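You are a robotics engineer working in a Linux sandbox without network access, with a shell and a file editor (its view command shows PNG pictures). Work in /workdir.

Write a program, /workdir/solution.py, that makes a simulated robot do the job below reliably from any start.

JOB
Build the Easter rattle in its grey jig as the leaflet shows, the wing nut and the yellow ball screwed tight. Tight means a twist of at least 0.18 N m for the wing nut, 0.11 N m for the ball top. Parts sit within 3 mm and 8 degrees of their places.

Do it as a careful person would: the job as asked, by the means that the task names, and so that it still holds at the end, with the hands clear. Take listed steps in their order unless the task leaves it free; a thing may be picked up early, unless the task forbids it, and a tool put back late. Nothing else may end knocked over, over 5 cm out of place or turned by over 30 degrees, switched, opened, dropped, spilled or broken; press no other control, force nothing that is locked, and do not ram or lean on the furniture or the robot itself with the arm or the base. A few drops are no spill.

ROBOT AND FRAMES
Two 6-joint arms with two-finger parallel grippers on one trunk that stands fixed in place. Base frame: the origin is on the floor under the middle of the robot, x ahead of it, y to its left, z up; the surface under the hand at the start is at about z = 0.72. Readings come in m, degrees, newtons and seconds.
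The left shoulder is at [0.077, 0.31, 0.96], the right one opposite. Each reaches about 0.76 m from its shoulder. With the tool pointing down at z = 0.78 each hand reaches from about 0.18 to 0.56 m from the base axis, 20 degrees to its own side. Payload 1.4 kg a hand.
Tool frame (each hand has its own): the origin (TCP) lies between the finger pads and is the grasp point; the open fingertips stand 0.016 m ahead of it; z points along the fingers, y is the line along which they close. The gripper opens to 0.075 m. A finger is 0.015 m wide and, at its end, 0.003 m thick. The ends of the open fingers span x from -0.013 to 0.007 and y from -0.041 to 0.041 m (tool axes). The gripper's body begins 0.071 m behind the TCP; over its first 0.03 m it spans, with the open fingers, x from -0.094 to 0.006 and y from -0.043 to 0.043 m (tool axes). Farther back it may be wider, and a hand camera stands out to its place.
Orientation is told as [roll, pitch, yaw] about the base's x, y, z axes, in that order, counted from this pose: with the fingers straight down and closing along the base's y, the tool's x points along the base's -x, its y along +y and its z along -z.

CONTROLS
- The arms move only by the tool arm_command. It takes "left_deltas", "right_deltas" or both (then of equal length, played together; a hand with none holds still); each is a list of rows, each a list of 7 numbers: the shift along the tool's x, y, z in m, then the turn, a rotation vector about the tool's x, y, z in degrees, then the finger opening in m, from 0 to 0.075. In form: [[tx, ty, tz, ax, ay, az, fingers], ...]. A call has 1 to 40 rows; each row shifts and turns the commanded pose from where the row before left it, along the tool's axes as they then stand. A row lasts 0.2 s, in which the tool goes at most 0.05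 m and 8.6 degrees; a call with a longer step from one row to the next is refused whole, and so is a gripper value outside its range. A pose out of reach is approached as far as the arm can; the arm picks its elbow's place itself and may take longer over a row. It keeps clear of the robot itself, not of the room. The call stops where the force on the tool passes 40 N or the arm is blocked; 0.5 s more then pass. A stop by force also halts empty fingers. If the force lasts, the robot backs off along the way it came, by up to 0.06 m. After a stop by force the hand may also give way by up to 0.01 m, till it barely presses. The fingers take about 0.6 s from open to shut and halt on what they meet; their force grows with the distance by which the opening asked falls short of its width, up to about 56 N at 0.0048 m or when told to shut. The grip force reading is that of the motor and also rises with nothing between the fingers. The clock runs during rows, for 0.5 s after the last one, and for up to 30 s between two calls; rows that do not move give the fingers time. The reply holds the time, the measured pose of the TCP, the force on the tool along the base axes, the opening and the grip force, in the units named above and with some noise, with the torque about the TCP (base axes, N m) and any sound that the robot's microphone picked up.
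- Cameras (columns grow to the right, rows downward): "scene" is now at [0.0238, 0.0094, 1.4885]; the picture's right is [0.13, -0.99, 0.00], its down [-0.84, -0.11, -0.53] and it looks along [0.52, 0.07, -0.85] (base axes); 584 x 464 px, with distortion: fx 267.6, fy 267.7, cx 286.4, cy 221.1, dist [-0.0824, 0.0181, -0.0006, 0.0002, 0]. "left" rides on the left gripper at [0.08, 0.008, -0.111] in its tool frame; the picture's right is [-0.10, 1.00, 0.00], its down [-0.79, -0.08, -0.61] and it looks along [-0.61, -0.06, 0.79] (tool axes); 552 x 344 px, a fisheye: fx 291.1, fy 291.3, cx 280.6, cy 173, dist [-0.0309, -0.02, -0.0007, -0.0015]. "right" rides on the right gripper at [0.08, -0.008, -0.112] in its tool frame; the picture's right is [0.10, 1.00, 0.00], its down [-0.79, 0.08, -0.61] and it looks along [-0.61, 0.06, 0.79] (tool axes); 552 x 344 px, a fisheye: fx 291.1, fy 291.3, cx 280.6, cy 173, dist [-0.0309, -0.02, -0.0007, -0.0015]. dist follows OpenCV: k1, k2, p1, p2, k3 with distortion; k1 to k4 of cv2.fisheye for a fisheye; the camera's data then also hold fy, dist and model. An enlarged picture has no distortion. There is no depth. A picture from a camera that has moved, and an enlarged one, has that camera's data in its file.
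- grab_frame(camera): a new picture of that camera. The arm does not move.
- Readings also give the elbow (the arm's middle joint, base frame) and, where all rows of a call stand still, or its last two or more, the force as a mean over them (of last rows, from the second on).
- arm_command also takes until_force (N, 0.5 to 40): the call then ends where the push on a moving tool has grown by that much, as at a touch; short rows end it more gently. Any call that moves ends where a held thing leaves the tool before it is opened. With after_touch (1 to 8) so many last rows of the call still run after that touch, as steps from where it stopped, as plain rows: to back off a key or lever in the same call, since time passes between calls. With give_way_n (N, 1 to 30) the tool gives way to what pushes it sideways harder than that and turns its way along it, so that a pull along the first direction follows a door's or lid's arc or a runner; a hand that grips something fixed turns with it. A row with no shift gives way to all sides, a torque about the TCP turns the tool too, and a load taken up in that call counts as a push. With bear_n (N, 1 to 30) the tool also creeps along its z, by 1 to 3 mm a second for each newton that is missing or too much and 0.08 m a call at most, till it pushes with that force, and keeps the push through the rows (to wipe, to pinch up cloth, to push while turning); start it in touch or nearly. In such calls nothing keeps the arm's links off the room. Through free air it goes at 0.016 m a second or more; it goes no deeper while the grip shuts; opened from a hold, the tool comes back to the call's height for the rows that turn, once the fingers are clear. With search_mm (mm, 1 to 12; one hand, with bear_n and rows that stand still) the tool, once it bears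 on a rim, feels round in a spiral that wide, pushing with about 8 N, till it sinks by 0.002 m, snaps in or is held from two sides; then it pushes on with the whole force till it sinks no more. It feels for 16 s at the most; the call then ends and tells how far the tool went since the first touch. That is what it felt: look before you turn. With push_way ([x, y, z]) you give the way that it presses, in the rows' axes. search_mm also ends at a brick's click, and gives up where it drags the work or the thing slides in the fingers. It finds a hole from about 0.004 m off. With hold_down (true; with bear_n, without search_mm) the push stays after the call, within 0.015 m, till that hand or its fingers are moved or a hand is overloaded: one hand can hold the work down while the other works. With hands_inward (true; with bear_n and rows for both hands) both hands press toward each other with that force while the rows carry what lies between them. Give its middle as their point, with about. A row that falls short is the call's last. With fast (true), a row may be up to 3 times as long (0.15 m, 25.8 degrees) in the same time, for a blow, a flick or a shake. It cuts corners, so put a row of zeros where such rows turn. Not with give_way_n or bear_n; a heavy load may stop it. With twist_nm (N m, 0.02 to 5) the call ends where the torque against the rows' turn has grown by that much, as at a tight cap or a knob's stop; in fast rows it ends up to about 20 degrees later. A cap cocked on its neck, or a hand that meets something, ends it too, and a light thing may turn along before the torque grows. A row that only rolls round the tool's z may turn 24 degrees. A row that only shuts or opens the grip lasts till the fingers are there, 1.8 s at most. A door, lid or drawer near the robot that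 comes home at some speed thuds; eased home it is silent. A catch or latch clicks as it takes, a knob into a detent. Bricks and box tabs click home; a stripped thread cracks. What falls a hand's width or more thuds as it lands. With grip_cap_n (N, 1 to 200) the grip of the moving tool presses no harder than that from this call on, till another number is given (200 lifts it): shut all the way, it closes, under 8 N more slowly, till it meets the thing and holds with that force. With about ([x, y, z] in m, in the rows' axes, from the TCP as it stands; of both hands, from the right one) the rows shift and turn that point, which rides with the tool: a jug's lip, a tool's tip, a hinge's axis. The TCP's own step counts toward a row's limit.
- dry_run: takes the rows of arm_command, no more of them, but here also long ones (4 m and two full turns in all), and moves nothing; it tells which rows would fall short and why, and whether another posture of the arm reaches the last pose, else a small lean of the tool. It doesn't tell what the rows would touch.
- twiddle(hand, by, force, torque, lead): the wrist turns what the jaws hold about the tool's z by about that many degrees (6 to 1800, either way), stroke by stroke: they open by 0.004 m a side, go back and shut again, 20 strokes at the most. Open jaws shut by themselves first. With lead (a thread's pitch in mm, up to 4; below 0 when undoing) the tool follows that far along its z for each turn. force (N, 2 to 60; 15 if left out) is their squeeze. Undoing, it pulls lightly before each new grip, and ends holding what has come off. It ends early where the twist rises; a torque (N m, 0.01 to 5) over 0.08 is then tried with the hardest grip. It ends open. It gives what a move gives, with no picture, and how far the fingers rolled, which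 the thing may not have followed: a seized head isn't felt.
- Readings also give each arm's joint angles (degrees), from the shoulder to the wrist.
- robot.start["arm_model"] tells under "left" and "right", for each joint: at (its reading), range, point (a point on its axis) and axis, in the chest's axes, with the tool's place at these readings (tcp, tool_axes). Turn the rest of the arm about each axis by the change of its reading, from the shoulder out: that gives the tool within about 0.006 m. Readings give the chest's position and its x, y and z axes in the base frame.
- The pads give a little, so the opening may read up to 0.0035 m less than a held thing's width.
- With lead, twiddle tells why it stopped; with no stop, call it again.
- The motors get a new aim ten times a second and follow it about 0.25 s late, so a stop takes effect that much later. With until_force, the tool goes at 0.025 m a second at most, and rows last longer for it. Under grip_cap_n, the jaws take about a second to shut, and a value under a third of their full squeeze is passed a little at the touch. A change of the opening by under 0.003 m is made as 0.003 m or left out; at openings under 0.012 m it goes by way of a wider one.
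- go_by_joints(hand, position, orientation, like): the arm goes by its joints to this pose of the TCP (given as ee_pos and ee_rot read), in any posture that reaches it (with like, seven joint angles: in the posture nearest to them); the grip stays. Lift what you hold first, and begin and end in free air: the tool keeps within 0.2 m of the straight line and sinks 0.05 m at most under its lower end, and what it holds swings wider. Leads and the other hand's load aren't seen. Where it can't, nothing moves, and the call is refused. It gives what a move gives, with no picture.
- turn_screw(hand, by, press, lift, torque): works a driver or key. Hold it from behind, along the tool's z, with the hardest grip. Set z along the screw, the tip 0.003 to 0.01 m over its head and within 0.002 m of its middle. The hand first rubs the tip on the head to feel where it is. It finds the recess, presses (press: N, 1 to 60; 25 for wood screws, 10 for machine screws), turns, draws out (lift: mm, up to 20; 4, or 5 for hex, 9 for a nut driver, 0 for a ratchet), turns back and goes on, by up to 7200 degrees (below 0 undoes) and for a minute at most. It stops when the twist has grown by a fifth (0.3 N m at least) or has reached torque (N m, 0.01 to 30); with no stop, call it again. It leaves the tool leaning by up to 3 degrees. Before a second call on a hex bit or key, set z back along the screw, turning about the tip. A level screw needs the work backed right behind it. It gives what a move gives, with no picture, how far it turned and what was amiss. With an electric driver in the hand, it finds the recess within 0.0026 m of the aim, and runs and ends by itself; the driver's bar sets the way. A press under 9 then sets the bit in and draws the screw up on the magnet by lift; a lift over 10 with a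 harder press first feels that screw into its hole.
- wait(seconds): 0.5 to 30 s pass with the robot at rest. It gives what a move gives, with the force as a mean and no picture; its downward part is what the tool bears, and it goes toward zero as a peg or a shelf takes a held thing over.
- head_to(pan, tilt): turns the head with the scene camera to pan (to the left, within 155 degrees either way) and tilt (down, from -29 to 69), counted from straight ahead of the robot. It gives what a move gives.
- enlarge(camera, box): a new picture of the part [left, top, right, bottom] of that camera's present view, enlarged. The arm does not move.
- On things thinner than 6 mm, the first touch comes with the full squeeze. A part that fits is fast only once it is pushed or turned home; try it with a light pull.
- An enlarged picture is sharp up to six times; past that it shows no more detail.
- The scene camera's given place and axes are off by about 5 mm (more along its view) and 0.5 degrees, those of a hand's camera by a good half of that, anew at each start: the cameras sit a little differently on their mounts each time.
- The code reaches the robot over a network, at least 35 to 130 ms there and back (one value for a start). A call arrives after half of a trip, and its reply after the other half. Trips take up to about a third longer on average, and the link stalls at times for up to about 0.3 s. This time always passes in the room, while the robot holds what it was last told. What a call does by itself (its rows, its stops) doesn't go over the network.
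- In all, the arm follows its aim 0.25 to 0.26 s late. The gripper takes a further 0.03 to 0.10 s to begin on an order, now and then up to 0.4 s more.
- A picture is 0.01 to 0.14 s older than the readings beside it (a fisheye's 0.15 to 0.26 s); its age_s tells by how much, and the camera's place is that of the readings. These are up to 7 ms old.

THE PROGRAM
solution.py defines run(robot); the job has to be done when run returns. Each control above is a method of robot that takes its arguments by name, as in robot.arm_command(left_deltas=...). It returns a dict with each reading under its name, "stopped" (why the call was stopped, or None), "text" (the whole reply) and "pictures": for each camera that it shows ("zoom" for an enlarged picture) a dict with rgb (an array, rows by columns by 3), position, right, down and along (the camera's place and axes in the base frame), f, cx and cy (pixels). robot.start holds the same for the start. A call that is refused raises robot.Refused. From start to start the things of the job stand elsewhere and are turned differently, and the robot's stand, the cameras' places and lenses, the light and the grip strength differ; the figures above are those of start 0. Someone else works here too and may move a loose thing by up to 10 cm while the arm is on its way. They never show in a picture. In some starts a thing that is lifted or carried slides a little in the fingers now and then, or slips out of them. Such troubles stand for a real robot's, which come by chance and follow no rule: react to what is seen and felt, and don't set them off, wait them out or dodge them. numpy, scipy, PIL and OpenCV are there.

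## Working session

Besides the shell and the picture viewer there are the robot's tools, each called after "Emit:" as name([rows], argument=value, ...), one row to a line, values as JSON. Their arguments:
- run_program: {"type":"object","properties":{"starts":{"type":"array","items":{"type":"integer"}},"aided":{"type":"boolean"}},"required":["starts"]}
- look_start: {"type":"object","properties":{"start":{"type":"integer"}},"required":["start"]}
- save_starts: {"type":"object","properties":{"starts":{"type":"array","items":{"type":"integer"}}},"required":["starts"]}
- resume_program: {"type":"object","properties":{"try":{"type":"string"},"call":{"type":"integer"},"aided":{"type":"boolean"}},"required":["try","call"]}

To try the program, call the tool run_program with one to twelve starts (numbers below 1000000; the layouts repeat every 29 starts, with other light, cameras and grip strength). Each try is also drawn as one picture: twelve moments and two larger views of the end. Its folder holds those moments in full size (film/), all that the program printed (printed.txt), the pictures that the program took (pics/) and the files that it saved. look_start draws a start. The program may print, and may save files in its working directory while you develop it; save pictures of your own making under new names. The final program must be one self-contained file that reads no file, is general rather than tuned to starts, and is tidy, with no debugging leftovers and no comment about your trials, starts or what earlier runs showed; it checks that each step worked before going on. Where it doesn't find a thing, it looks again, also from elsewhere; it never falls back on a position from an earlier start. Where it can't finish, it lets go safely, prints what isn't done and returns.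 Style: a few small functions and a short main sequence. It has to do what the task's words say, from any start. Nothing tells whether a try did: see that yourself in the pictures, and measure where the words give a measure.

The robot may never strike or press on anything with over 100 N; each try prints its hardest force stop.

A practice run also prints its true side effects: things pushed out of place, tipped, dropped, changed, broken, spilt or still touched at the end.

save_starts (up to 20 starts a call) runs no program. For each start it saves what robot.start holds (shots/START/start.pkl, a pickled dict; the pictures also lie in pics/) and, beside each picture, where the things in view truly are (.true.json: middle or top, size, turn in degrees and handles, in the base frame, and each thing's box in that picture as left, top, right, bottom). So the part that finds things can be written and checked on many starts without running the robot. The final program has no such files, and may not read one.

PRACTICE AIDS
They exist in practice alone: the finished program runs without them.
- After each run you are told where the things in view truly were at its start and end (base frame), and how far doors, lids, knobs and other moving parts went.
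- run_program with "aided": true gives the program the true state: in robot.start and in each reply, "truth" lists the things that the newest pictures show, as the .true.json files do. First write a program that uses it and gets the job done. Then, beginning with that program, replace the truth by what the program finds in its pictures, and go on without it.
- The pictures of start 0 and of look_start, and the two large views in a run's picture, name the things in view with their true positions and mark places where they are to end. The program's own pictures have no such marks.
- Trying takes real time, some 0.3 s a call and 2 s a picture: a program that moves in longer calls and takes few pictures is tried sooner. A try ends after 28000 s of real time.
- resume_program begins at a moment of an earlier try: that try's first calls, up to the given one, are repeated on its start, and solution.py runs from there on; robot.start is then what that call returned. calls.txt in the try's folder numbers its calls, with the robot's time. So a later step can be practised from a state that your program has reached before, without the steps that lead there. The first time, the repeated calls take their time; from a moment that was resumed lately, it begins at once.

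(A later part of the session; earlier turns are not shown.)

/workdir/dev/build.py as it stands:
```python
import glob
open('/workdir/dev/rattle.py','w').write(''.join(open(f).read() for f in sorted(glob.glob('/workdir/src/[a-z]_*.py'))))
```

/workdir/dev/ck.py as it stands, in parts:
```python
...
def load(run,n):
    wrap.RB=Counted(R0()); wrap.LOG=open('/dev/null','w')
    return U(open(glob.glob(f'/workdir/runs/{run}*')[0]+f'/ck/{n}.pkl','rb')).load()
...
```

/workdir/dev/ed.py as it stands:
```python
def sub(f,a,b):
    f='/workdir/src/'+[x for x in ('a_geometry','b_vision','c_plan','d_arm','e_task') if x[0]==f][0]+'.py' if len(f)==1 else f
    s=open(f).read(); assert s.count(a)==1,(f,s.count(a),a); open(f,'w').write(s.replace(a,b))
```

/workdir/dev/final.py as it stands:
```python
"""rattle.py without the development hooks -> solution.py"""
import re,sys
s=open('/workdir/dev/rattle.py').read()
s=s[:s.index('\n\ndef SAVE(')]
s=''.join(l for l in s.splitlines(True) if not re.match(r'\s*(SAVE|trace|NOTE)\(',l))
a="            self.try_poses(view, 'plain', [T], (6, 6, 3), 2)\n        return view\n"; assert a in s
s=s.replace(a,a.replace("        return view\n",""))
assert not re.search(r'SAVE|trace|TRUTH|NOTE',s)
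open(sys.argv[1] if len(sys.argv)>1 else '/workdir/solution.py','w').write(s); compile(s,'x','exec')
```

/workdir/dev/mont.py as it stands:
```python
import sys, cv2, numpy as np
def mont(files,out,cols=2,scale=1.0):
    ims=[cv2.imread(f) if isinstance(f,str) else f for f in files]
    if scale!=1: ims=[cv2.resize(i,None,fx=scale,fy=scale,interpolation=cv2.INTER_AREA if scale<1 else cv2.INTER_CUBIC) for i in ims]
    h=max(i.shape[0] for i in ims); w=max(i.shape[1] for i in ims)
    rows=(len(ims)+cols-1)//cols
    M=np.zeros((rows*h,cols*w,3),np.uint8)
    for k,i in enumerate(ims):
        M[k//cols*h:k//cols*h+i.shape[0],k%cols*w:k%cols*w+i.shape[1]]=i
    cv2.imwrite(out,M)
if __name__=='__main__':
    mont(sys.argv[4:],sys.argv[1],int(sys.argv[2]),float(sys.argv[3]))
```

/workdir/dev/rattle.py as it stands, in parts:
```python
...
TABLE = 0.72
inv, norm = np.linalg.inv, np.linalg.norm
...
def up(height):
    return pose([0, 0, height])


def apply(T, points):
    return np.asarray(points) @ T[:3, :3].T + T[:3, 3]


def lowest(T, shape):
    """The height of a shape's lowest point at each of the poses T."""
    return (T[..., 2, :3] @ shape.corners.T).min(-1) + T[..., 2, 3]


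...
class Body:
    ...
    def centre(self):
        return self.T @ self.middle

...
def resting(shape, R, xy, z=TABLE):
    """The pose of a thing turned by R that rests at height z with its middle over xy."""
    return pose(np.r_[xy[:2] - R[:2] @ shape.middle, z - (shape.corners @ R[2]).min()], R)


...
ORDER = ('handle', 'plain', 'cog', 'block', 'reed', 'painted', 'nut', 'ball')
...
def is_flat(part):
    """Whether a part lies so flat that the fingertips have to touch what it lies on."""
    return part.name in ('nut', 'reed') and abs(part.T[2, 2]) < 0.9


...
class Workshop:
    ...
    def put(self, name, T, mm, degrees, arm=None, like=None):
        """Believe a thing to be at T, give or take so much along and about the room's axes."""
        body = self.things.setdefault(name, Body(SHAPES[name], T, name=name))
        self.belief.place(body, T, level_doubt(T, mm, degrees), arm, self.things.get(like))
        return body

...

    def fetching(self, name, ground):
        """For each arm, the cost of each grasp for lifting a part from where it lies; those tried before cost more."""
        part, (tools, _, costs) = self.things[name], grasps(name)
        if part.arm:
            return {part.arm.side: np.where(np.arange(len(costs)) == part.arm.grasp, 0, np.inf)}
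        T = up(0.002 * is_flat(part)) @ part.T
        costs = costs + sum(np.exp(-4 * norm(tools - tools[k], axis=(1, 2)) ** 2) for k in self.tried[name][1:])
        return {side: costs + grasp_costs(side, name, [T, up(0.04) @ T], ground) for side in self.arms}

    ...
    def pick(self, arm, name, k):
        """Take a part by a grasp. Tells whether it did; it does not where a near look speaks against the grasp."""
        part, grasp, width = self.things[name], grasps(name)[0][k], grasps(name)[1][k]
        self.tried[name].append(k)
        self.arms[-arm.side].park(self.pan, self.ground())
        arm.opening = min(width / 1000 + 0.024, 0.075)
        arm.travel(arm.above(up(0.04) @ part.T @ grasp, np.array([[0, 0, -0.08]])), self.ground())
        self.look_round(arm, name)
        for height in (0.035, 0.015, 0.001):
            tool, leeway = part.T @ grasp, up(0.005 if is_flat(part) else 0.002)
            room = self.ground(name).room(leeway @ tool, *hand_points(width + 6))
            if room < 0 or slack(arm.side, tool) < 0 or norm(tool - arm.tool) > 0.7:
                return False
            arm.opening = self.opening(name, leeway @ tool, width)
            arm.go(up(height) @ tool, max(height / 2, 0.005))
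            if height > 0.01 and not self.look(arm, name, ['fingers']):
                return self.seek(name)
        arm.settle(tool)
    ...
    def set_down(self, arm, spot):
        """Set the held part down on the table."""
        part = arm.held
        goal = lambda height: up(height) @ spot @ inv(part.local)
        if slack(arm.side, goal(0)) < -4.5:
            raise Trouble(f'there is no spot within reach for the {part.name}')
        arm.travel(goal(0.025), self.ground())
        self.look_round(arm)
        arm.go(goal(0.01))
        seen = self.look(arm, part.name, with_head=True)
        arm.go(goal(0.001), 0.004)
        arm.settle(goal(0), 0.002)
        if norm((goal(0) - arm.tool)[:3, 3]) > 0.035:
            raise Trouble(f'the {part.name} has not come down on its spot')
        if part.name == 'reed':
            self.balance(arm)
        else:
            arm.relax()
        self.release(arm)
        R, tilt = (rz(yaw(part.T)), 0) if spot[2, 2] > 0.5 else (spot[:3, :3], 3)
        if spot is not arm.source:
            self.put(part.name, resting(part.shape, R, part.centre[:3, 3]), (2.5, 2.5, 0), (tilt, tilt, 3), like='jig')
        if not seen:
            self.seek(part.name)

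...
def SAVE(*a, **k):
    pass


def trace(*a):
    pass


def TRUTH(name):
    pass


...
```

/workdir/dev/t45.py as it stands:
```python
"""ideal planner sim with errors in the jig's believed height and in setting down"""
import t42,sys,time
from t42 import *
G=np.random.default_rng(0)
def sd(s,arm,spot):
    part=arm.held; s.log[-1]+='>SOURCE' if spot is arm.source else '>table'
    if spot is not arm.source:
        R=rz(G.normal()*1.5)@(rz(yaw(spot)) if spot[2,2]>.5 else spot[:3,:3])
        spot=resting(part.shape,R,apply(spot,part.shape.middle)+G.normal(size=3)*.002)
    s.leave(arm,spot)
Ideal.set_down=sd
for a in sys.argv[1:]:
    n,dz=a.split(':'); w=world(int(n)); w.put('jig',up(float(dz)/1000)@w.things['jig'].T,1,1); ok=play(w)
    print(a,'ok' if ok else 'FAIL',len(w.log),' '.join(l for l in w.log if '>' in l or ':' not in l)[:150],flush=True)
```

```bash
cd /workdir/dev; export PYTHONPATH=.:$PYTHONPATH OMP_NUM_THREADS=1 OPENBLAS_NUM_THREADS=1; python - <<'E'
from ed import sub
sub('e','''    def fetching(self, name, ground):
''','''    def sunk(self, part):
        """How far a part seems to lie under the table top on which the jig stands."""
        return max(-lowest(inv(self.things['jig'].T) @ part.T, part.shape), 0)

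    def fetching(self, name, ground):
''')
sub('e',"T = up(0.002 * is_flat(part)) @ part.T","T = up(self.sunk(part) + 0.002 * is_flat(part)) @ part.T")
sub('e',"up(0.005 if is_flat(part) else 0.002)","up(self.sunk(part) + 0.002 + 0.003 * is_flat(part))")
sub('e',"""            self.put(part.name, resting(part.shape, R, part.centre[:3, 3]), (2.5, 2.5, 0), (tilt, tilt, 3), like='jig')
""","""            T = resting(part.shape, R, part.centre[:3, 3], lowest(spot, part.shape))
            self.put(part.name, T, (2.5, 2.5, 0), (tilt, tilt, 3), like='jig')
""")
E
python build.py; cat > t46.py <<'E'
import sys,wrap,glob
from rattle import *
wrap.RB=type('R',(),dict(n=0,t=0))()
for run in sorted(glob.glob('/workdir/runs/044_*'))+['/workdir/runs/051_start503']:
    z=[];sk={}
    for f in sorted(glob.glob(run+'/ck/*.pkl'),key=lambda f:int(f.split('/')[-1][:-4]))[:26:2]:
        w,x=wrap.U(open(f,'rb')).load(); J=w.things['jig'].T
        z.append(apply(J,np.array([[-.4,-.2,0],[.54,-.2,0],[.54,.1,0],[-.4,.1,0]]))[:,2]-TABLE)
        for n,b in w.things.items():
            if not b.arm and n in ORDER: sk[n]=max(sk.get(n,0),round(float(w.sunk(b))*1000,1))
    if z: print(run[-8:],'plane',(np.min(z)*1000).round(1),(np.max(z)*1000).round(1),{k:v for k,v in sk.items() if v>.3})
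E
timeout 500 python t46.py
```

```text
_start16 plane -0.4 0.5 {'nut': 0.4}
_start17 plane -1.1 -0.8 {}
_start44 plane -2.4 0.3 {'plain': 0.9}
_start45 plane -0.4 1.3 {'block': 1.0, 'ball': 0.8, 'cog': 0.4, 'nut': 0.4}
_start47 plane -1.1 -0.8 {}
_start48 plane -0.0 0.6 {'nut': 3.9}
_start49 plane -1.7 0.6 {}
_start51 plane -1.8 -1.5 {'reed': 1.3}
_start52 plane -1.4 0.2 {'nut': 1.2}
_start54 plane -0.4 1.2 {'plain': 1.4, 'cog': 0.6, 'nut': 1.1}
_start55 plane -2.7 -0.1 {'cog': 0.5}
_start74 plane 0.3 0.9 {'block': 1.0, 'ball': 0.5, 'cog': 0.4, 'nut': 0.7}
start503 plane 1.3 1.5 {'block': 1.3, 'ball': 1.4, 'cog': 1.3, 'nut': 1.3}
```

```bash
cd /workdir/dev; export PYTHONPATH=.:$PYTHONPATH OMP_NUM_THREADS=1 OPENBLAS_NUM_THREADS=1; timeout 570 python t45.py 10:1.4 10:-2 $(for n in $(seq 0 28); do echo $n:2.5; done) 2>&1 | tee /tmp/t45.txt
```

```text
10:1.4 ok 10 plain:l>table nut:l>table(slack 2)
10:-2 ok 10 plain:l>table nut:l>table
0:2.5 ok 12 nut:l>table plain:l>table reed:r>table nut:l>table
1:2.5 ok 9 nut:l>table
2:2.5 ok 9 nut:l>table
3:2.5 ok 11 reed:r>table painted:l>table nut:l>table
4:2.5 ok 11 block:l>table painted:l>table nut:l>table
5:2.5 ok 11 plain:l>table reed:r>table nut:l>table
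6:2.5 ok 11 nut:l>table block:l>table nut:r>table
7:2.5 ok 9 nut:l>table(slack -7)
8:2.5 ok 10 ball:l>table nut:l>table
9:2.5 ok 11 nut:l>table plain:l>table block:l>table
10:2.5 ok 10 plain:l>table nut:l>table
11:2.5 ok 11 plain:l>table nut:l>table nut:l>table
12:2.5 ok 12 plain:l>table block:l>table painted:l>table nut:l>table
13:2.5 ok 11 nut:r>table plain:r>table nut:r>table
14:2.5 ok 11 plain:l>table nut:l>table nut:r>table(slack -1)
15:2.5 ok 11 block:r>table painted:l>table nut:l>table
16:2.5 ok 12 plain:l>table block:r>table reed:r>table nut:l>table
17:2.5 ok 9 nut:r>table
18:2.5 ok 10 block:r>table nut:l>table(slack 2)
19:2.5 ok 12 nut:r>table plain:l>table block:l>table painted:l>table
20:2.5 ok 11 block:l>table nut:l>table ball:r>table
21:2.5 ok 10 block:l>table nut:l>table
22:2.5 ok 12 nut:l>table reed:r>table painted:l>table nut:r>table
23:2.5 ok 11 nut:l>table block:r>table nut:l>table
24:2.5 ok 9 nut:r>table(slack -15)
25:2.5 ok 12 plain:l>table block:r>table painted:l>table nut:l>table
26:2.5 ok 10 reed:r>table nut:l>table
27:2.5 ok 14 block:l>table plain:l>table reed:r>table painted:l>table nut:l>table nut:r>table
28:2.5 ok 12 block:l>table reed:r>table nut:l>table nut:r>table
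```

```bash
cd /workdir/dev; export PYTHONPATH=.:$PYTHONPATH; python build.py; python final.py; cd ..; cp -r src src_v052; cp solution.py dev/final_v052.py; diff dev/final_v049.py solution.py; grep -c "trace(\|SAVE(\|TRUTH\|sys.path" solution.py; rm -rf runs/049_*/pics runs/051_*/pics runs/051_*/ov; du -sh .
```

```text
1405a1406,1409
>     def sunk(self, part):
>         """How far a part seems to lie under the table top on which the jig stands."""
>         return max(-lowest(inv(self.things['jig'].T) @ part.T, part.shape), 0)
> 
1411c1415
<         T = up(0.002 * is_flat(part)) @ part.T
---
>         T = up(self.sunk(part) + 0.002 * is_flat(part)) @ part.T
1467c1471
<             tool, leeway = part.T @ grasp, up(0.005 if is_flat(part) else 0.002)
---
>             tool, leeway = part.T @ grasp, up(self.sunk(part) + 0.002 + 0.003 * is_flat(part))
1531c1535,1536
<             self.put(part.name, resting(part.shape, R, part.centre[:3, 3]), (2.5, 2.5, 0), (tilt, tilt, 3), like='jig')
---
>             T = resting(part.shape, R, part.centre[:3, 3], lowest(spot, part.shape))
>             self.put(part.name, T, (2.5, 2.5, 0), (tilt, tilt, 3), like='jig')
0
649M	.
```

Emit:
run_program(starts=[619,626,656,688,719,749,780,810,840,857,889,924])

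```text
start 619: the program ran to its end; ended at 1501 s after 1408 calls; force stops 0; side effects: none; picture: runs/052_start619/film.png
truly, at the start (base frame, m): rattle handle middle [0.547, -0.271, 0.789], turned -115.0 degrees; plain cheek middle [0.562, 0.418, 0.755], turned -106.0 degrees; cog wheel middle [0.418, 0.163, 0.732], turned -64.0 degrees; slotted end block middle [0.384, -0.093, 0.733], turned -10.0 degrees; wooden reed middle [0.515, -0.361, 0.753], turned -115.0 degrees; painted cheek middle [0.433, 0.351, 0.738], turned -81.0 degrees; wing nut middle [0.603, 0.117, 0.727], turned -127.0 degrees; ball top middle [0.421, -0.01, 0.734], turned -132.0 degrees; rattle parts block middle [0.503, -0.316, 0.735], turned -115.0 degrees; cheek rest middle [0.478, 0.358, 0.727], turned -81.0 degrees
truly, at the end (base frame, m): rattle handle middle [0.515, 0.07, 0.791], turned -92.0 degrees; plain cheek middle [0.515, -0.008, 0.827], turned -90.0 degrees; cog wheel middle [0.515, 0.07, 0.82], turned -93.0 degrees; slotted end block middle [0.515, -0.078, 0.821], turned -90.0 degrees; wooden reed middle [0.516, -0.01, 0.82], turned -90.0 degrees; painted cheek middle [0.515, -0.008, 0.837], turned -90.0 degrees; wing nut middle [0.515, -0.094, 0.85], turned 118.0 degrees; ball top middle [0.515, 0.07, 0.857], turned -83.0 degrees; rooster body middle [0.437, -0.595, 0.746], turned -90.0 degrees; axle block middle [0.44, -0.74, 0.741], turned -90.0 degrees; cheek rest middle [0.478, 0.358, 0.727], turned -81.0 degrees; cart wheel middle [0.56, -0.52, 0.769], turned -90.0 degrees; cart wheel middle [0.56, -0.585, 0.769], turned -90.0 degrees; rattle parts block middle [0.503, -0.316, 0.735], turned -115.0 degrees; linchpin middle [0.56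, -0.645, 0.746], turned -90.0 degrees; wheel parts block middle [0.56, -0.635, 0.731], turned -90.0 degrees
The nut is tight at 0.27 N m.
The ball is tight at 0.25 N m.
The rattle is built.

start 626: the program ran to its end; ended at 1450 s after 1409 calls; force stops 0; side effects: none; picture: runs/052_start626/film.png
truly, at the start (base frame, m): rattle handle middle [0.547, -0.22, 0.789], turned -86.0 degrees; plain cheek middle [0.49, 0.261, 0.761], turned -93.0 degrees; cog wheel middle [0.632, 0.146, 0.732], turned -141.0 degrees; slotted end block middle [0.379, 0.045, 0.733], turned -151.0 degrees; wooden reed middle [0.563, -0.315, 0.753], turned -86.0 degrees; painted cheek middle [0.411, 0.338, 0.738], turned -99.0 degrees; wing nut middle [0.353, 0.121, 0.727], turned -32.0 degrees; ball top middle [0.638, -0.085, 0.734], turned -120.0 degrees; cheek rest middle [0.455, 0.331, 0.727], turned -99.0 degrees; rattle parts block middle [0.531, -0.282, 0.735], turned -86.0 degrees
truly, at the end (base frame, m): rattle handle middle [0.515, 0.12, 0.791], turned -92.0 degrees; plain cheek middle [0.515, 0.042, 0.827], turned -90.0 degrees; cog wheel middle [0.515, 0.12, 0.82], turned 176.0 degrees; slotted end block middle [0.515, -0.028, 0.821], turned -90.0 degrees; wooden reed middle [0.515, 0.039, 0.82], turned 90.0 degrees; painted cheek middle [0.515, 0.042, 0.837], turned -90.0 degrees; wing nut middle [0.515, -0.044, 0.85], turned 100.0 degrees; ball top middle [0.515, 0.12, 0.857], turned -89.0 degrees; rooster body middle [0.437, -0.545, 0.746], turned -90.0 degrees; axle block middle [0.44, -0.69, 0.741], turned -90.0 degrees; cart wheel middle [0.56, -0.47, 0.769], turned -90.0 degrees; cart wheel middle [0.56, -0.535, 0.769], turned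 -90.0 degrees; cheek rest middle [0.458, 0.327, 0.727], turned -101.0 degrees; linchpin middle [0.56, -0.595, 0.746], turned -90.0 degrees; wheel parts block middle [0.56, -0.585, 0.731], turned -90.0 degrees; linchpin middle [0.56, -0.645, 0.746], turned -90.0 degrees
The nut is tight at 0.28 N m.
The ball is tight at 0.27 N m.
The rattle is built.

start 656: the program ran to its end; ended at 1494 s after 1370 calls; force stops 0; side effects: none; picture: runs/052_start656/film.png
truly, at the start (base frame, m): rattle handle middle [0.47, -0.22, 0.789], turned -90.0 degrees; plain cheek middle [0.565, 0.394, 0.752], turned 99.0 degrees; cog wheel middle [0.583, 0.243, 0.732], turned 85.0 degrees; slotted end block middle [0.445, -0.055, 0.733], turned 94.0 degrees; wooden reed middle [0.48, -0.315, 0.753], turned -90.0 degrees; painted cheek middle [0.42, 0.315, 0.738], turned -90.0 degrees; wing nut middle [0.333, 0.227, 0.727], turned -14.0 degrees; ball top middle [0.339, -0.115, 0.734], turned 165.0 degrees; rattle parts block middle [0.45, -0.28, 0.735], turned -90.0 degrees; cheek rest middle [0.465, 0.315, 0.727], turned -90.0 degrees
truly, at the end (base frame, m): rattle handle middle [0.515, 0.07, 0.791], turned -92.0 degrees; plain cheek middle [0.515, -0.008, 0.827], turned -90.0 degrees; cog wheel middle [0.515, 0.07, 0.82], turned 87.0 degrees; slotted end block middle [0.515, -0.078, 0.821], turned -90.0 degrees; wooden reed middle [0.515, -0.011, 0.82], turned 90.0 degrees; painted cheek middle [0.515, -0.008, 0.837], turned -90.0 degrees; wing nut middle [0.515, -0.094, 0.85], turned 86.0 degrees; ball top middle [0.515, 0.07, 0.857], turned -128.0 degrees; rooster body middle [0.437, -0.595, 0.746], turned -90.0 degrees; axle block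 middle [0.44, -0.74, 0.741], turned -90.0 degrees; cheek rest middle [0.465, 0.315, 0.727], turned -90.0 degrees; rattle parts block middle [0.45, -0.28, 0.735], turned -90.0 degrees; cart wheel middle [0.56, -0.52, 0.769], turned -90.0 degrees; cart wheel middle [0.56, -0.585, 0.769], turned -90.0 degrees; linchpin middle [0.56, -0.645, 0.746], turned -90.0 degrees; wheel parts block middle [0.56, -0.635, 0.731], turned -90.0 degrees
The nut is tight at 0.26 N m.
The ball is tight at 0.25 N m.
The rattle is built.

start 688: the program ran to its end; ended at 1706 s after 1503 calls; force stops 0; side effects: none; picture: runs/052_start688/film.png
truly, at the start (base frame, m): rattle handle middle [0.484, -0.199, 0.789], turned -88.0 degrees; plain cheek middle [0.507, 0.389, 0.754], turned 29.0 degrees; cog wheel middle [0.404, 0.086, 0.732], turned 170.0 degrees; slotted end block middle [0.35, 0.226, 0.733], turned 94.0 degrees; wooden reed middle [0.498, -0.294, 0.753], turned -88.0 degrees; painted cheek middle [0.374, 0.415, 0.738], turned -115.0 degrees; wing nut middle [0.476, 0.25, 0.727], turned -122.0 degrees; ball top middle [0.55, -0.11, 0.734], turned -9.0 degrees; rattle parts block middle [0.467, -0.26, 0.735], turned -88.0 degrees; cheek rest middle [0.415, 0.396, 0.727], turned -115.0 degrees; cart wheel middle [0.56, -0.47, 0.769], turned -90.0 degrees; rooster body middle [0.437, -0.545, 0.746], turned -90.0 degrees
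truly, at the end (base frame, m): rattle handle middle [0.515, 0.12, 0.791], turned -91.0 degrees; plain cheek middle [0.515, 0.041, 0.827], turned -90.0 degrees; cog wheel middle [0.515, 0.119, 0.821], turned 178.0 degrees; slotted end block middle [0.515, -0.029, 0.821], turned -90.0 degrees; wooden reed middle [0.514, 0.038, 0.82], turned 91.0 degrees; painted cheek middle [0.515, 0.042, 0.837], turned -90.0 degrees; wing nut middle [0.516, -0.045, 0.85], turned 178.0 degrees; ball top middle [0.515, 0.12, 0.857], turned -46.0 degrees; rooster body middle [0.437, -0.545, 0.746], turned -90.0 degrees; cheek rest middle [0.417, 0.391, 0.727], turned -115.0 degrees; axle block middle [0.44, -0.69, 0.741], turned -90.0 degrees; cart wheel middle [0.56, -0.47, 0.769], turned -90.0 degrees; cart wheel middle [0.56, -0.535, 0.769], turned -90.0 degrees; rattle parts block middle [0.466, -0.26, 0.735], turned -88.0 degrees; linchpin middle [0.56, -0.595, 0.746], turned -90.0 degrees; wheel parts block middle [0.56, -0.585, 0.731], turned -90.0 degrees
The nut is tight at 0.27 N m.
The ball is tight at 0.23 N m.
The rattle is built.

start 719: the program ran to its end; ended at 1709 s after 1565 calls; force stops 0; side effects: none; picture: runs/052_start719/film.png
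truly, at the start (base frame, m): rattle handle middle [0.426, -0.163, 0.789], turned -74.0 degrees; plain cheek middle [0.505, 0.372, 0.747], turned -85.0 degrees; cog wheel middle [0.421, 0.013, 0.732], turned -142.0 degrees; slotted end block middle [0.585, -0.139, 0.733], turned 49.0 degrees; wooden reed middle [0.462, -0.252, 0.753], turned -74.0 degrees; painted cheek middle [0.353, 0.371, 0.738], turned -74.0 degrees; wing nut middle [0.613, 0.065, 0.727], turned 41.0 degrees; ball top middle [0.445, 0.227, 0.734], turned -92.0 degrees; rattle parts block middle [0.424, -0.227, 0.735], turned -74.0 degrees; cheek rest middle [0.397, 0.383, 0.727], turned -74.0 degrees; cart wheel middle [0.56, -0.47, 0.769], turned -90.0 degrees; rooster body middle [0.437, -0.545, 0.746], turned -90.0 degrees; cart wheel middle [0.56, -0.535, 0.769], turned -90.0 degrees
truly, at the end (base frame, m): rattle handle middle [0.515, 0.12, 0.791], turned -92.0 degrees; plain cheek middle [0.515, 0.041, 0.827], turned -90.0 degrees; cog wheel middle [0.515, 0.12, 0.821], turned 177.0 degrees; slotted end block middle [0.515, -0.029, 0.821], turned -90.0 degrees; painted cheek middle [0.514, 0.042, 0.837], turned -90.0 degrees; wing nut middle [0.515, -0.045, 0.85], turned 99.0 degrees; ball top middle [0.515, 0.12, 0.857], turned -142.0 degrees; rooster body middle [0.437, -0.545, 0.746], turned -90.0 degrees; cheek rest middle [0.396, 0.383, 0.727], turned -75.0 degrees; axle block middle [0.44, -0.69, 0.741], turned -90.0 degrees; cart wheel middle [0.56, -0.47, 0.769], turned -90.0 degrees; cart wheel middle [0.56, -0.535, 0.769], turned -90.0 degrees; rattle parts block middle [0.423, -0.227, 0.735], turned -74.0 degrees; linchpin middle [0.56, -0.595, 0.746], turned -90.0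 degrees; wheel parts block middle [0.56, -0.585, 0.731], turned -90.0 degrees; linchpin middle [0.56, -0.645, 0.746], turned -90.0 degrees
The nut is tight at 0.26 N m.
The ball is tight at 0.24 N m.
The rattle is built.

start 749: the program ran to its end; ended at 1456 s after 1374 calls; force stops 0; side effects: none; picture: runs/052_start749/film.png
truly, at the start (base frame, m): rattle handle middle [0.552, -0.168, 0.789], turned -76.0 degrees; plain cheek middle [0.504, 0.548, 0.758], turned 97.0 degrees; cog wheel middle [0.559, 0.258, 0.732], turned 61.0 degrees; slotted end block middle [0.413, 0.092, 0.733], turned -23.0 degrees; wooden reed middle [0.584, -0.257, 0.753], turned -76.0 degrees; painted cheek middle [0.417, 0.457, 0.738], turned -84.0 degrees; wing nut middle [0.327, 0.116, 0.727], turned 40.0 degrees; ball top middle [0.423, 0.005, 0.734], turned 48.0 degrees; rattle parts block middle [0.547, -0.231, 0.735], turned -76.0 degrees; cheek rest middle [0.461, 0.461, 0.727], turned -84.0 degrees; cart wheel middle [0.56, -0.42, 0.769], turned -90.0 degrees
truly, at the end (base frame, m): rattle handle middle [0.515, 0.17, 0.791], turned -92.0 degrees; plain cheek middle [0.515, 0.092, 0.827], turned -90.0 degrees; cog wheel middle [0.515, 0.17, 0.82], turned -3.0 degrees; slotted end block middle [0.515, 0.023, 0.821], turned -90.0 degrees; wooden reed middle [0.584, -0.257, 0.753], turned -76.0 degrees; painted cheek middle [0.515, 0.092, 0.837], turned -90.0 degrees; wing nut middle [0.515, 0.006, 0.85], turned 81.0 degrees; ball top middle [0.515, 0.17, 0.857], turned 100.0 degrees; rooster body middle [0.437, -0.495, 0.746], turned -90.0 degrees; axle block middle [0.44, -0.64, 0.741], turned -90.0 degrees; cheek rest middle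 [0.461, 0.461, 0.727], turned -84.0 degrees; cart wheel middle [0.56, -0.485, 0.769], turned -90.0 degrees; cart wheel middle [0.56, -0.42, 0.769], turned -90.0 degrees; linchpin middle [0.56, -0.545, 0.746], turned -90.0 degrees; linchpin middle [0.56, -0.595, 0.746], turned -90.0 degrees; wheel parts block middle [0.56, -0.535, 0.731], turned -90.0 degrees
Trouble: no grasp reaches the reed
The nut is tight at 0.25 N m.
The ball is tight at 0.20 N m.
The rattle is built.

start 780: the program ran to its end; ended at 1444 s after 1385 calls; force stops 0; side effects: none; picture: runs/052_start780/film.png
truly, at the start (base frame, m): rattle handle middle [0.557, -0.108, 0.789], turned -92.0 degrees; plain cheek middle [0.33, 0.395, 0.747], turned -87.0 degrees; cog wheel middle [0.344, 0.141, 0.732], turned -177.0 degrees; slotted end block middle [0.414, 0.186, 0.733], turned 88.0 degrees; wooden reed middle [0.564, -0.204, 0.753], turned -92.0 degrees; painted cheek middle [0.504, 0.479, 0.738], turned -115.0 degrees; wing nut middle [0.41, 0.348, 0.727], turned -165.0 degrees; ball top middle [0.632, 0.16, 0.734], turned -29.0 degrees; rattle parts block middle [0.535, -0.168, 0.735], turned -92.0 degrees
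truly, at the end (base frame, m): rattle handle middle [0.515, 0.22, 0.791], turned -92.0 degrees; plain cheek middle [0.515, 0.142, 0.827], turned -90.0 degrees; cog wheel middle [0.515, 0.22, 0.82], turned 177.0 degrees; slotted end block middle [0.514, 0.072, 0.821], turned -90.0 degrees; wooden reed middle [0.514, 0.139, 0.82], turned -90.0 degrees; painted cheek middle [0.515, 0.142, 0.837], turned -90.0 degrees; wing nut middle [0.515, 0.056, 0.85], turned 9.0 degrees; ball top middle [0.515, 0.22, 0.857], turned 65.0 degrees; rooster body middle [0.437, -0.445, 0.746], turned -90.0 degrees; axle block middle [0.44, -0.59, 0.741], turned -90.0 degrees; cart wheel middle [0.56, -0.435, 0.769], turned -90.0 degrees; linchpin middle [0.56, -0.495, 0.746], turned -90.0 degrees; linchpin middle [0.56, -0.545, 0.746], turned -90.0 degrees; cart wheel middle [0.56, -0.37, 0.769], turned -90.0 degrees; drawbar grip middle [0.56, -0.595, 0.755], turned -90.0 degrees; wheel parts block middle [0.56, -0.485, 0.731], turned -90.0 degrees
The nut is tight at 0.27 N m.
The ball is tight at 0.22 N m.
The rattle is built.

start 810: the program ran to its end; ended at 2084 s after 1751 calls; force stops 0; side effects: none; picture: runs/052_start810/film.png
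truly, at the start (base frame, m): rattle handle middle [0.446, -0.161, 0.789], turned -88.0 degrees; plain cheek middle [0.623, 0.227, 0.757], turned -161.0 degrees; cog wheel middle [0.389, 0.229, 0.732], turned 25.0 degrees; slotted end block middle [0.677, -0.008, 0.733], turned 111.0 degrees; wooden reed middle [0.459, -0.255, 0.753], turned -88.0 degrees; painted cheek middle [0.512, 0.314, 0.738], turned -121.0 degrees; wing nut middle [0.504, -0.058, 0.727], turned 71.0 degrees; ball top middle [0.451, 0.088, 0.734], turned 130.0 degrees; rattle parts block middle [0.428, -0.221, 0.735], turned -88.0 degrees; cheek rest middle [0.55, 0.29, 0.727], turned -121.0 degrees
truly, at the end (base frame, m): rattle handle middle [0.565, 0.07, 0.791], turned -2.0 degrees; plain cheek middle [0.565, -0.008, 0.827], turned -90.0 degrees; cog wheel middle [0.565, 0.07, 0.82], turned -2.0 degrees; slotted end block middle [0.565, -0.078, 0.821], turned -90.0 degrees; wooden reed middle [0.565, -0.011, 0.82], turned -90.0 degrees; painted cheek middle [0.565, -0.008, 0.837], turned -90.0 degrees; wing nut middle [0.566, -0.094, 0.85], turned 63.0 degrees; ball top middle [0.565, 0.07, 0.857], turned 173.0 degrees; rooster body middle [0.487, -0.595, 0.746], turned -90.0 degrees; rattle parts block middle [0.428, -0.221, 0.735], turned -88.0 degrees; axle block middle [0.49, -0.74, 0.741], turned -90.0 degrees; cart wheel middle [0.61, -0.52, 0.769], turned -90.0 degrees; cart wheel middle [0.61, -0.585, 0.769], turned -90.0 degrees
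The nut is tight at 0.26 N m.
The ball is tight at 0.20 N m.
The rattle is built.

start 840: the program ran to its end; ended at 863 s after 820 calls; force stops 0; side effects: none; picture: runs/052_start840/film.png
truly, at the start (base frame, m): rattle handle middle [0.547, -0.093, 0.789], turned -93.0 degrees; plain cheek middle [0.548, 0.483, 0.76], turned 100.0 degrees; cog wheel middle [0.343, 0.277, 0.732], turned 30.0 degrees; slotted end block middle [0.604, 0.245, 0.733], turned 96.0 degrees; wooden reed middle [0.552, -0.188, 0.753], turned -93.0 degrees; painted cheek middle [0.433, 0.408, 0.738], turned -88.0 degrees; wing nut middle [0.425, 0.224, 0.727], turned 33.0 degrees; ball top middle [0.36, -0.041, 0.734], turned 7.0 degrees; rattle parts block middle [0.524, -0.151, 0.735], turned -93.0 degrees; cheek rest middle [0.478, 0.409, 0.727], turned -88.0 degrees; cart wheel middle [0.56, -0.37, 0.769], turned -90.0 degrees; rooster body middle [0.437, -0.445, 0.746], turned -90.0 degrees
truly, at the end (base frame, m): rattle handle middle [0.515, 0.22, 0.791], turned 180.0 degrees; plain cheek middle [0.515, 0.142, 0.827], turned -90.0 degrees; cog wheel middle [0.515, 0.22, 0.82], turned -90.0 degrees; slotted end block middle [0.514, 0.072, 0.821], turned -90.0 degrees; wooden reed middle [0.515, 0.139, 0.82], turned -90.0 degrees; painted cheek middle [0.514, 0.142, 0.837], turned -90.0 degrees; wing nut middle [0.694, 0.105, 0.729], turned 32.0 degrees; ball top middle [0.36, -0.041, 0.734], turned 7.0 degrees; rooster body middle [0.437, -0.445, 0.746], turned -90.0 degrees; axle block middle [0.44, -0.59, 0.741], turned -90.0 degrees; cart wheel middle [0.56, -0.435, 0.769], turned -90.0 degrees; linchpin middle [0.56, -0.495, 0.746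], turned -90.0 degrees; linchpin middle [0.56, -0.545, 0.746], turned -90.0 degrees; cart wheel middle [0.56, -0.37, 0.769], turned -90.0 degrees; cheek rest middle [0.478, 0.409, 0.727], turned -88.0 degrees; drawbar grip middle [0.56, -0.595, 0.755], turned -90.0 degrees
Trouble: the left arm was stopped: stopped in row 8 (left hand): the held thing left the tool; the commanded pose is now the measured one
Trouble: the right arm was stopped: stopped in row 8 (right hand): the held thing left the tool; the commanded pose is now the measured one
Trouble: no grasp reaches the nut
Trouble: no grasp reaches the nut
Trouble: no grasp reaches the nut
Trouble: no grasp reaches the nut
Trouble: no grasp reaches the nut
Trouble: no grasp reaches the nut
Not done: nut, ball

start 857: the program ran to its end; ended at 1708 s after 1507 calls; force stops 0; side effects: none; picture: runs/052_start857/film.png
truly, at the start (base frame, m): rattle handle middle [0.52, -0.184, 0.789], turned -89.0 degrees; plain cheek middle [0.563, 0.234, 0.76], turned 130.0 degrees; cog wheel middle [0.402, 0.093, 0.732], turned -99.0 degrees; slotted end block middle [0.682, -0.21, 0.733], turned -160.0 degrees; wooden reed middle [0.531, -0.279, 0.753], turned -89.0 degrees; painted cheek middle [0.446, 0.259, 0.738], turned -83.0 degrees; wing nut middle [0.373, 0.351, 0.727], turned -28.0 degrees; ball top middle [0.419, -0.096, 0.734], turned -42.0 degrees; rooster body middle [0.487, -0.545, 0.746], turned -90.0 degrees; cheek rest middle [0.491, 0.264, 0.727], turned -83.0 degrees; rattle parts block middle [0.501, -0.245, 0.735], turned -89.0 degrees; axle block middle [0.49, -0.69, 0.741], turned -90.0 degrees; cart wheel middle [0.61, -0.47, 0.769], turned -90.0 degrees; cart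 wheel middle [0.61, -0.535, 0.769], turned -90.0 degrees; linchpin middle [0.61, -0.595, 0.746], turned -90.0 degrees; wheel parts block middle [0.61, -0.585, 0.731], turned -90.0 degrees
truly, at the end (base frame, m): rattle handle middle [0.565, 0.12, 0.791], turned -92.0 degrees; plain cheek middle [0.565, 0.041, 0.827], turned -90.0 degrees; cog wheel middle [0.565, 0.12, 0.821], turned -93.0 degrees; slotted end block middle [0.565, -0.028, 0.821], turned -91.0 degrees; wooden reed middle [0.565, 0.039, 0.82], turned 90.0 degrees; painted cheek middle [0.565, 0.042, 0.837], turned -90.0 degrees; wing nut middle [0.565, -0.045, 0.85], turned 167.0 degrees; ball top middle [0.565, 0.12, 0.857], turned 40.0 degrees; rooster body middle [0.487, -0.545, 0.746], turned -90.0 degrees; axle block middle [0.49, -0.69, 0.741], turned -90.0 degrees; cheek rest middle [0.495, 0.266, 0.727], turned -82.0 degrees; cart wheel middle [0.61, -0.535, 0.769], turned -90.0 degrees; cart wheel middle [0.61, -0.47, 0.769], turned -90.0 degrees
The nut is tight at 0.25 N m.
The ball is tight at 0.24 N m.
The rattle is built.

start 889: the program ran to its end; ended at 1622 s after 1430 calls; force stops 0; side effects: none; picture: runs/052_start889/film.png
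truly, at the start (base frame, m): rattle handle middle [0.418, -0.256, 0.789], turned -84.0 degrees; plain cheek middle [0.552, 0.286, 0.759], turned 96.0 degrees; cog wheel middle [0.317, -0.145, 0.732], turned -164.0 degrees; slotted end block middle [0.422, 0.169, 0.733], turned 117.0 degrees; wooden reed middle [0.438, -0.349, 0.753], turned -84.0 degrees; painted cheek middle [0.455, 0.363, 0.738], turned -89.0 degrees; wing nut middle [0.463, -0.142, 0.727], turned -120.0 degrees; ball top middle [0.324, 0.261, 0.734], turned -68.0 degrees; cheek rest middle [0.5, 0.364, 0.727], turned -89.0 degrees; rattle parts block middle [0.404, -0.318, 0.735], turned -84.0 degrees
truly, at the end (base frame, m): rattle handle middle [0.515, 0.07, 0.791], turned -92.0 degrees; plain cheek middle [0.515, -0.008, 0.827], turned -90.0 degrees; cog wheel middle [0.515, 0.07, 0.82], turned -93.0 degrees; slotted end block middle [0.515, -0.078, 0.821], turned -90.0 degrees; wooden reed middle [0.516, -0.011, 0.82], turned 89.0 degrees; painted cheek middle [0.515, -0.008, 0.837], turned -90.0 degrees; wing nut middle [0.515, -0.094, 0.85], turned 72.0 degrees; ball top middle [0.515, 0.07, 0.857], turned -53.0 degrees; rooster body middle [0.437, -0.595, 0.746], turned -90.0 degrees; rattle parts block middle [0.404, -0.318, 0.735], turned -84.0 degrees; axle block middle [0.44, -0.74, 0.741], turned -90.0 degrees; cart wheel middle [0.56, -0.52, 0.769], turned -90.0 degrees; cheek rest middle [0.495, 0.364, 0.727], turned -91.0 degrees; cart wheel middle [0.56, -0.585, 0.769], turned -90.0 degrees; linchpin middle [0.56, -0.645, 0.746], turned -90.0 degrees; wheel parts block middle [0.56, -0.635, 0.731], turned -90.0 degrees
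The nut is tight at 0.25 N m.
The ball is tight at 0.29 N m.
The rattle is built.

start 924: the program ran to its end; ended at 1768 s after 1467 calls; force stops 0; side effects: none; picture: runs/052_start924/film.png
truly, at the start (base frame, m): rattle handle middle [0.471, -0.002, 0.789], turned -78.0 degrees; plain cheek middle [0.548, 0.393, 0.753], turned -147.0 degrees; cog wheel middle [0.398, 0.308, 0.732], turned -104.0 degrees; slotted end block middle [0.658, -0.05, 0.733], turned 100.0 degrees; wooden reed middle [0.5, -0.093, 0.753], turned -78.0 degrees; painted cheek middle [0.438, 0.506, 0.738], turned -104.0 degrees; wing nut middle [0.495, 0.261, 0.727], turned 180.0 degrees; ball top middle [0.596, -0.036, 0.734], turned -129.0 degrees; rooster body middle [0.487, -0.445, 0.746], turned -90.0 degrees; axle block middle [0.49, -0.59, 0.741], turned -90.0 degrees; cart wheel middle [0.61, -0.435, 0.769], turned -90.0 degrees; cart wheel middle [0.61, -0.37, 0.769], turned -90.0 degrees; cheek rest middle [0.482, 0.495, 0.727], turned -104.0 degrees; linchpin middle [0.61, -0.495, 0.746], turned -90.0 degrees; wheel parts block middle [0.61, -0.485, 0.731], turned -90.0 degrees; linchpin middle [0.61, -0.545, 0.746], turned -90.0 degrees
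truly, at the end (base frame, m): rattle handle middle [0.565, 0.22, 0.791], turned -2.0 degrees; plain cheek middle [0.565, 0.142, 0.827], turned -90.0 degrees; cog wheel middle [0.565, 0.22, 0.82], turned 178.0 degrees; slotted end block middle [0.565, 0.071, 0.821], turned -90.0 degrees; wooden reed middle [0.565, 0.139, 0.82], turned -90.0 degrees; painted cheek middle [0.565, 0.142, 0.837], turned -90.0 degrees; wing nut middle [0.566, 0.056, 0.85], turned 7.0 degrees; ball top middle [0.565, 0.22, 0.857], turned -152.0 degrees; rooster body middle [0.487, -0.445, 0.746], turned -90.0 degrees; axle block middle [0.49, -0.59, 0.741], turned -90.0 degrees; cheek rest middle [0.482, 0.495, 0.727], turned -104.0 degrees; cart wheel middle [0.61, -0.435, 0.769], turned -90.0 degrees; linchpin middle [0.61, -0.495, 0.746], turned -90.0 degrees; linchpin middle [0.61, -0.545, 0.746], turned -90.0 degrees
Trouble: no grasp reaches the reed
The nut is tight at 0.28 N m.
The ball is tight at 0.21 N m.
The rattle is built.
```

```bash
cd /workdir/runs; for s in 619 626 656 688 780 810 857 889; do rm -rf 052_start$s/pics; done; python - <<'E'
import json,glob,numpy as np,subprocess,cv2
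def heads(s):
    fs=sorted(glob.glob(f'052_start{s}/pics/*.json'),key=lambda f:int(f.split('/')[-1].split('_')[0]))
    return [(int(f.split('/')[-1].split('_')[0]),f[:-4]+'png',json.load(open(f))) for f in fs]
sel=[]
for s in (719,749,840):
    h=heads(s)[-8:]; sel+=[h[k][1] for k in (3,5,7)]
subprocess.run(['python','/workdir/dev/mont.py','/tmp/m.png','3','0.8']+sel)
for s in (749,924):
    out=[];last=None;run=0
    for n,f,d in heads(s):
        p=np.array(d['position'])
        if p[2]>1.3:
            run+=1
            if run==8: out.append(f'{n-7} SURVEY')
            continue
        run=0
        if last is None or abs(p-last)[:2].max()>0.02: out.append(f"{n} {p.round(2)}"); last=p
    print(s,'; '.join(out))
E
```

```text
749 0 [0.23 0.14 1.09]; 0 [ 0.23 -0.12  1.08]; 9 SURVEY; 24 [ 0.42 -0.21  0.84]; 43 [0.37 0.16 0.89]; 157 [0.51 0.44 0.9 ]; 172 [0.53 0.22 0.97]; 230 [0.47 0.2  0.91]; 244 [0.42 0.22 0.99]; 350 [0.3  0.15 0.88]; 365 [0.53 0.15 0.96]; 428 [ 0.54 -0.12  0.86]; 435 SURVEY; 447 [0.4  0.43 0.95]; 461 [0.44 0.06 1.04]; 463 [0.5  0.06 1.02]; 518 [0.31 0.13 0.95]; 536 [ 0.27 -0.28  0.82]; 562 [ 0.41 -0.06  0.99]; 600 [0.38 0.01 0.95]; 1141 [0.46 0.11 0.9 ]; 1157 [0.46 0.27 1.  ]; 1194 [0.41 0.15 1.  ]; 1422 SURVEY
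924 0 [0.22 0.26 1.09]; 0 [ 0.22 -0.41  1.08]; 9 SURVEY; 24 [0.46 0.1  0.92]; 40 [0.46 0.22 0.99]; 124 [0.44 0.33 0.91]; 132 [0.52 0.28 1.  ]; 137 [0.4  0.3  0.92]; 156 [0.35 0.25 0.95]; 161 [0.38 0.39 0.92]; 176 [0.3  0.03 0.84]; 192 [0.45 0.31 0.86]; 206 [0.57 0.28 0.92]; 256 [0.32 0.22 0.89]; 273 [0.46 0.27 0.99]; 362 [ 0.52 -0.09  0.87]; 370 [0.47 0.01 0.95]; 374 [ 0.52 -0.15  0.87]; 391 [0.43 0.02 0.81]; 408 [0.45 0.28 0.88]; 422 [0.43 0.08 0.97]; 507 [0.47 0.04 0.87]; 517 [ 0.5  -0.17  0.97]; 527 [0.47 0.04 0.87]; 537 [ 0.5  -0.17  0.97]; 542 SURVEY; 553 [0.47 0.04 0.87]; 571 [0.56 0.27 0.93]; 641 [0.41 0.42 0.92]; 655 [0.4  0.13 0.86]; 669 [0.42 0.36 0.86]; 684 [0.51 0.29 0.94]; 687 [0.57 0.28 0.92]; 738 [0.49 0.24 0.96]; 754 [0.31 0.26 0.81]; 783 [0.47 0.15 0.97]; 819 [0.42 0.03 0.93]; 1235 [0.47 0.03 0.86]; 1252 [0.46 0.32 0.94]; 1291 [0.45 0.17 0.98]; 1520 SURVEY
```

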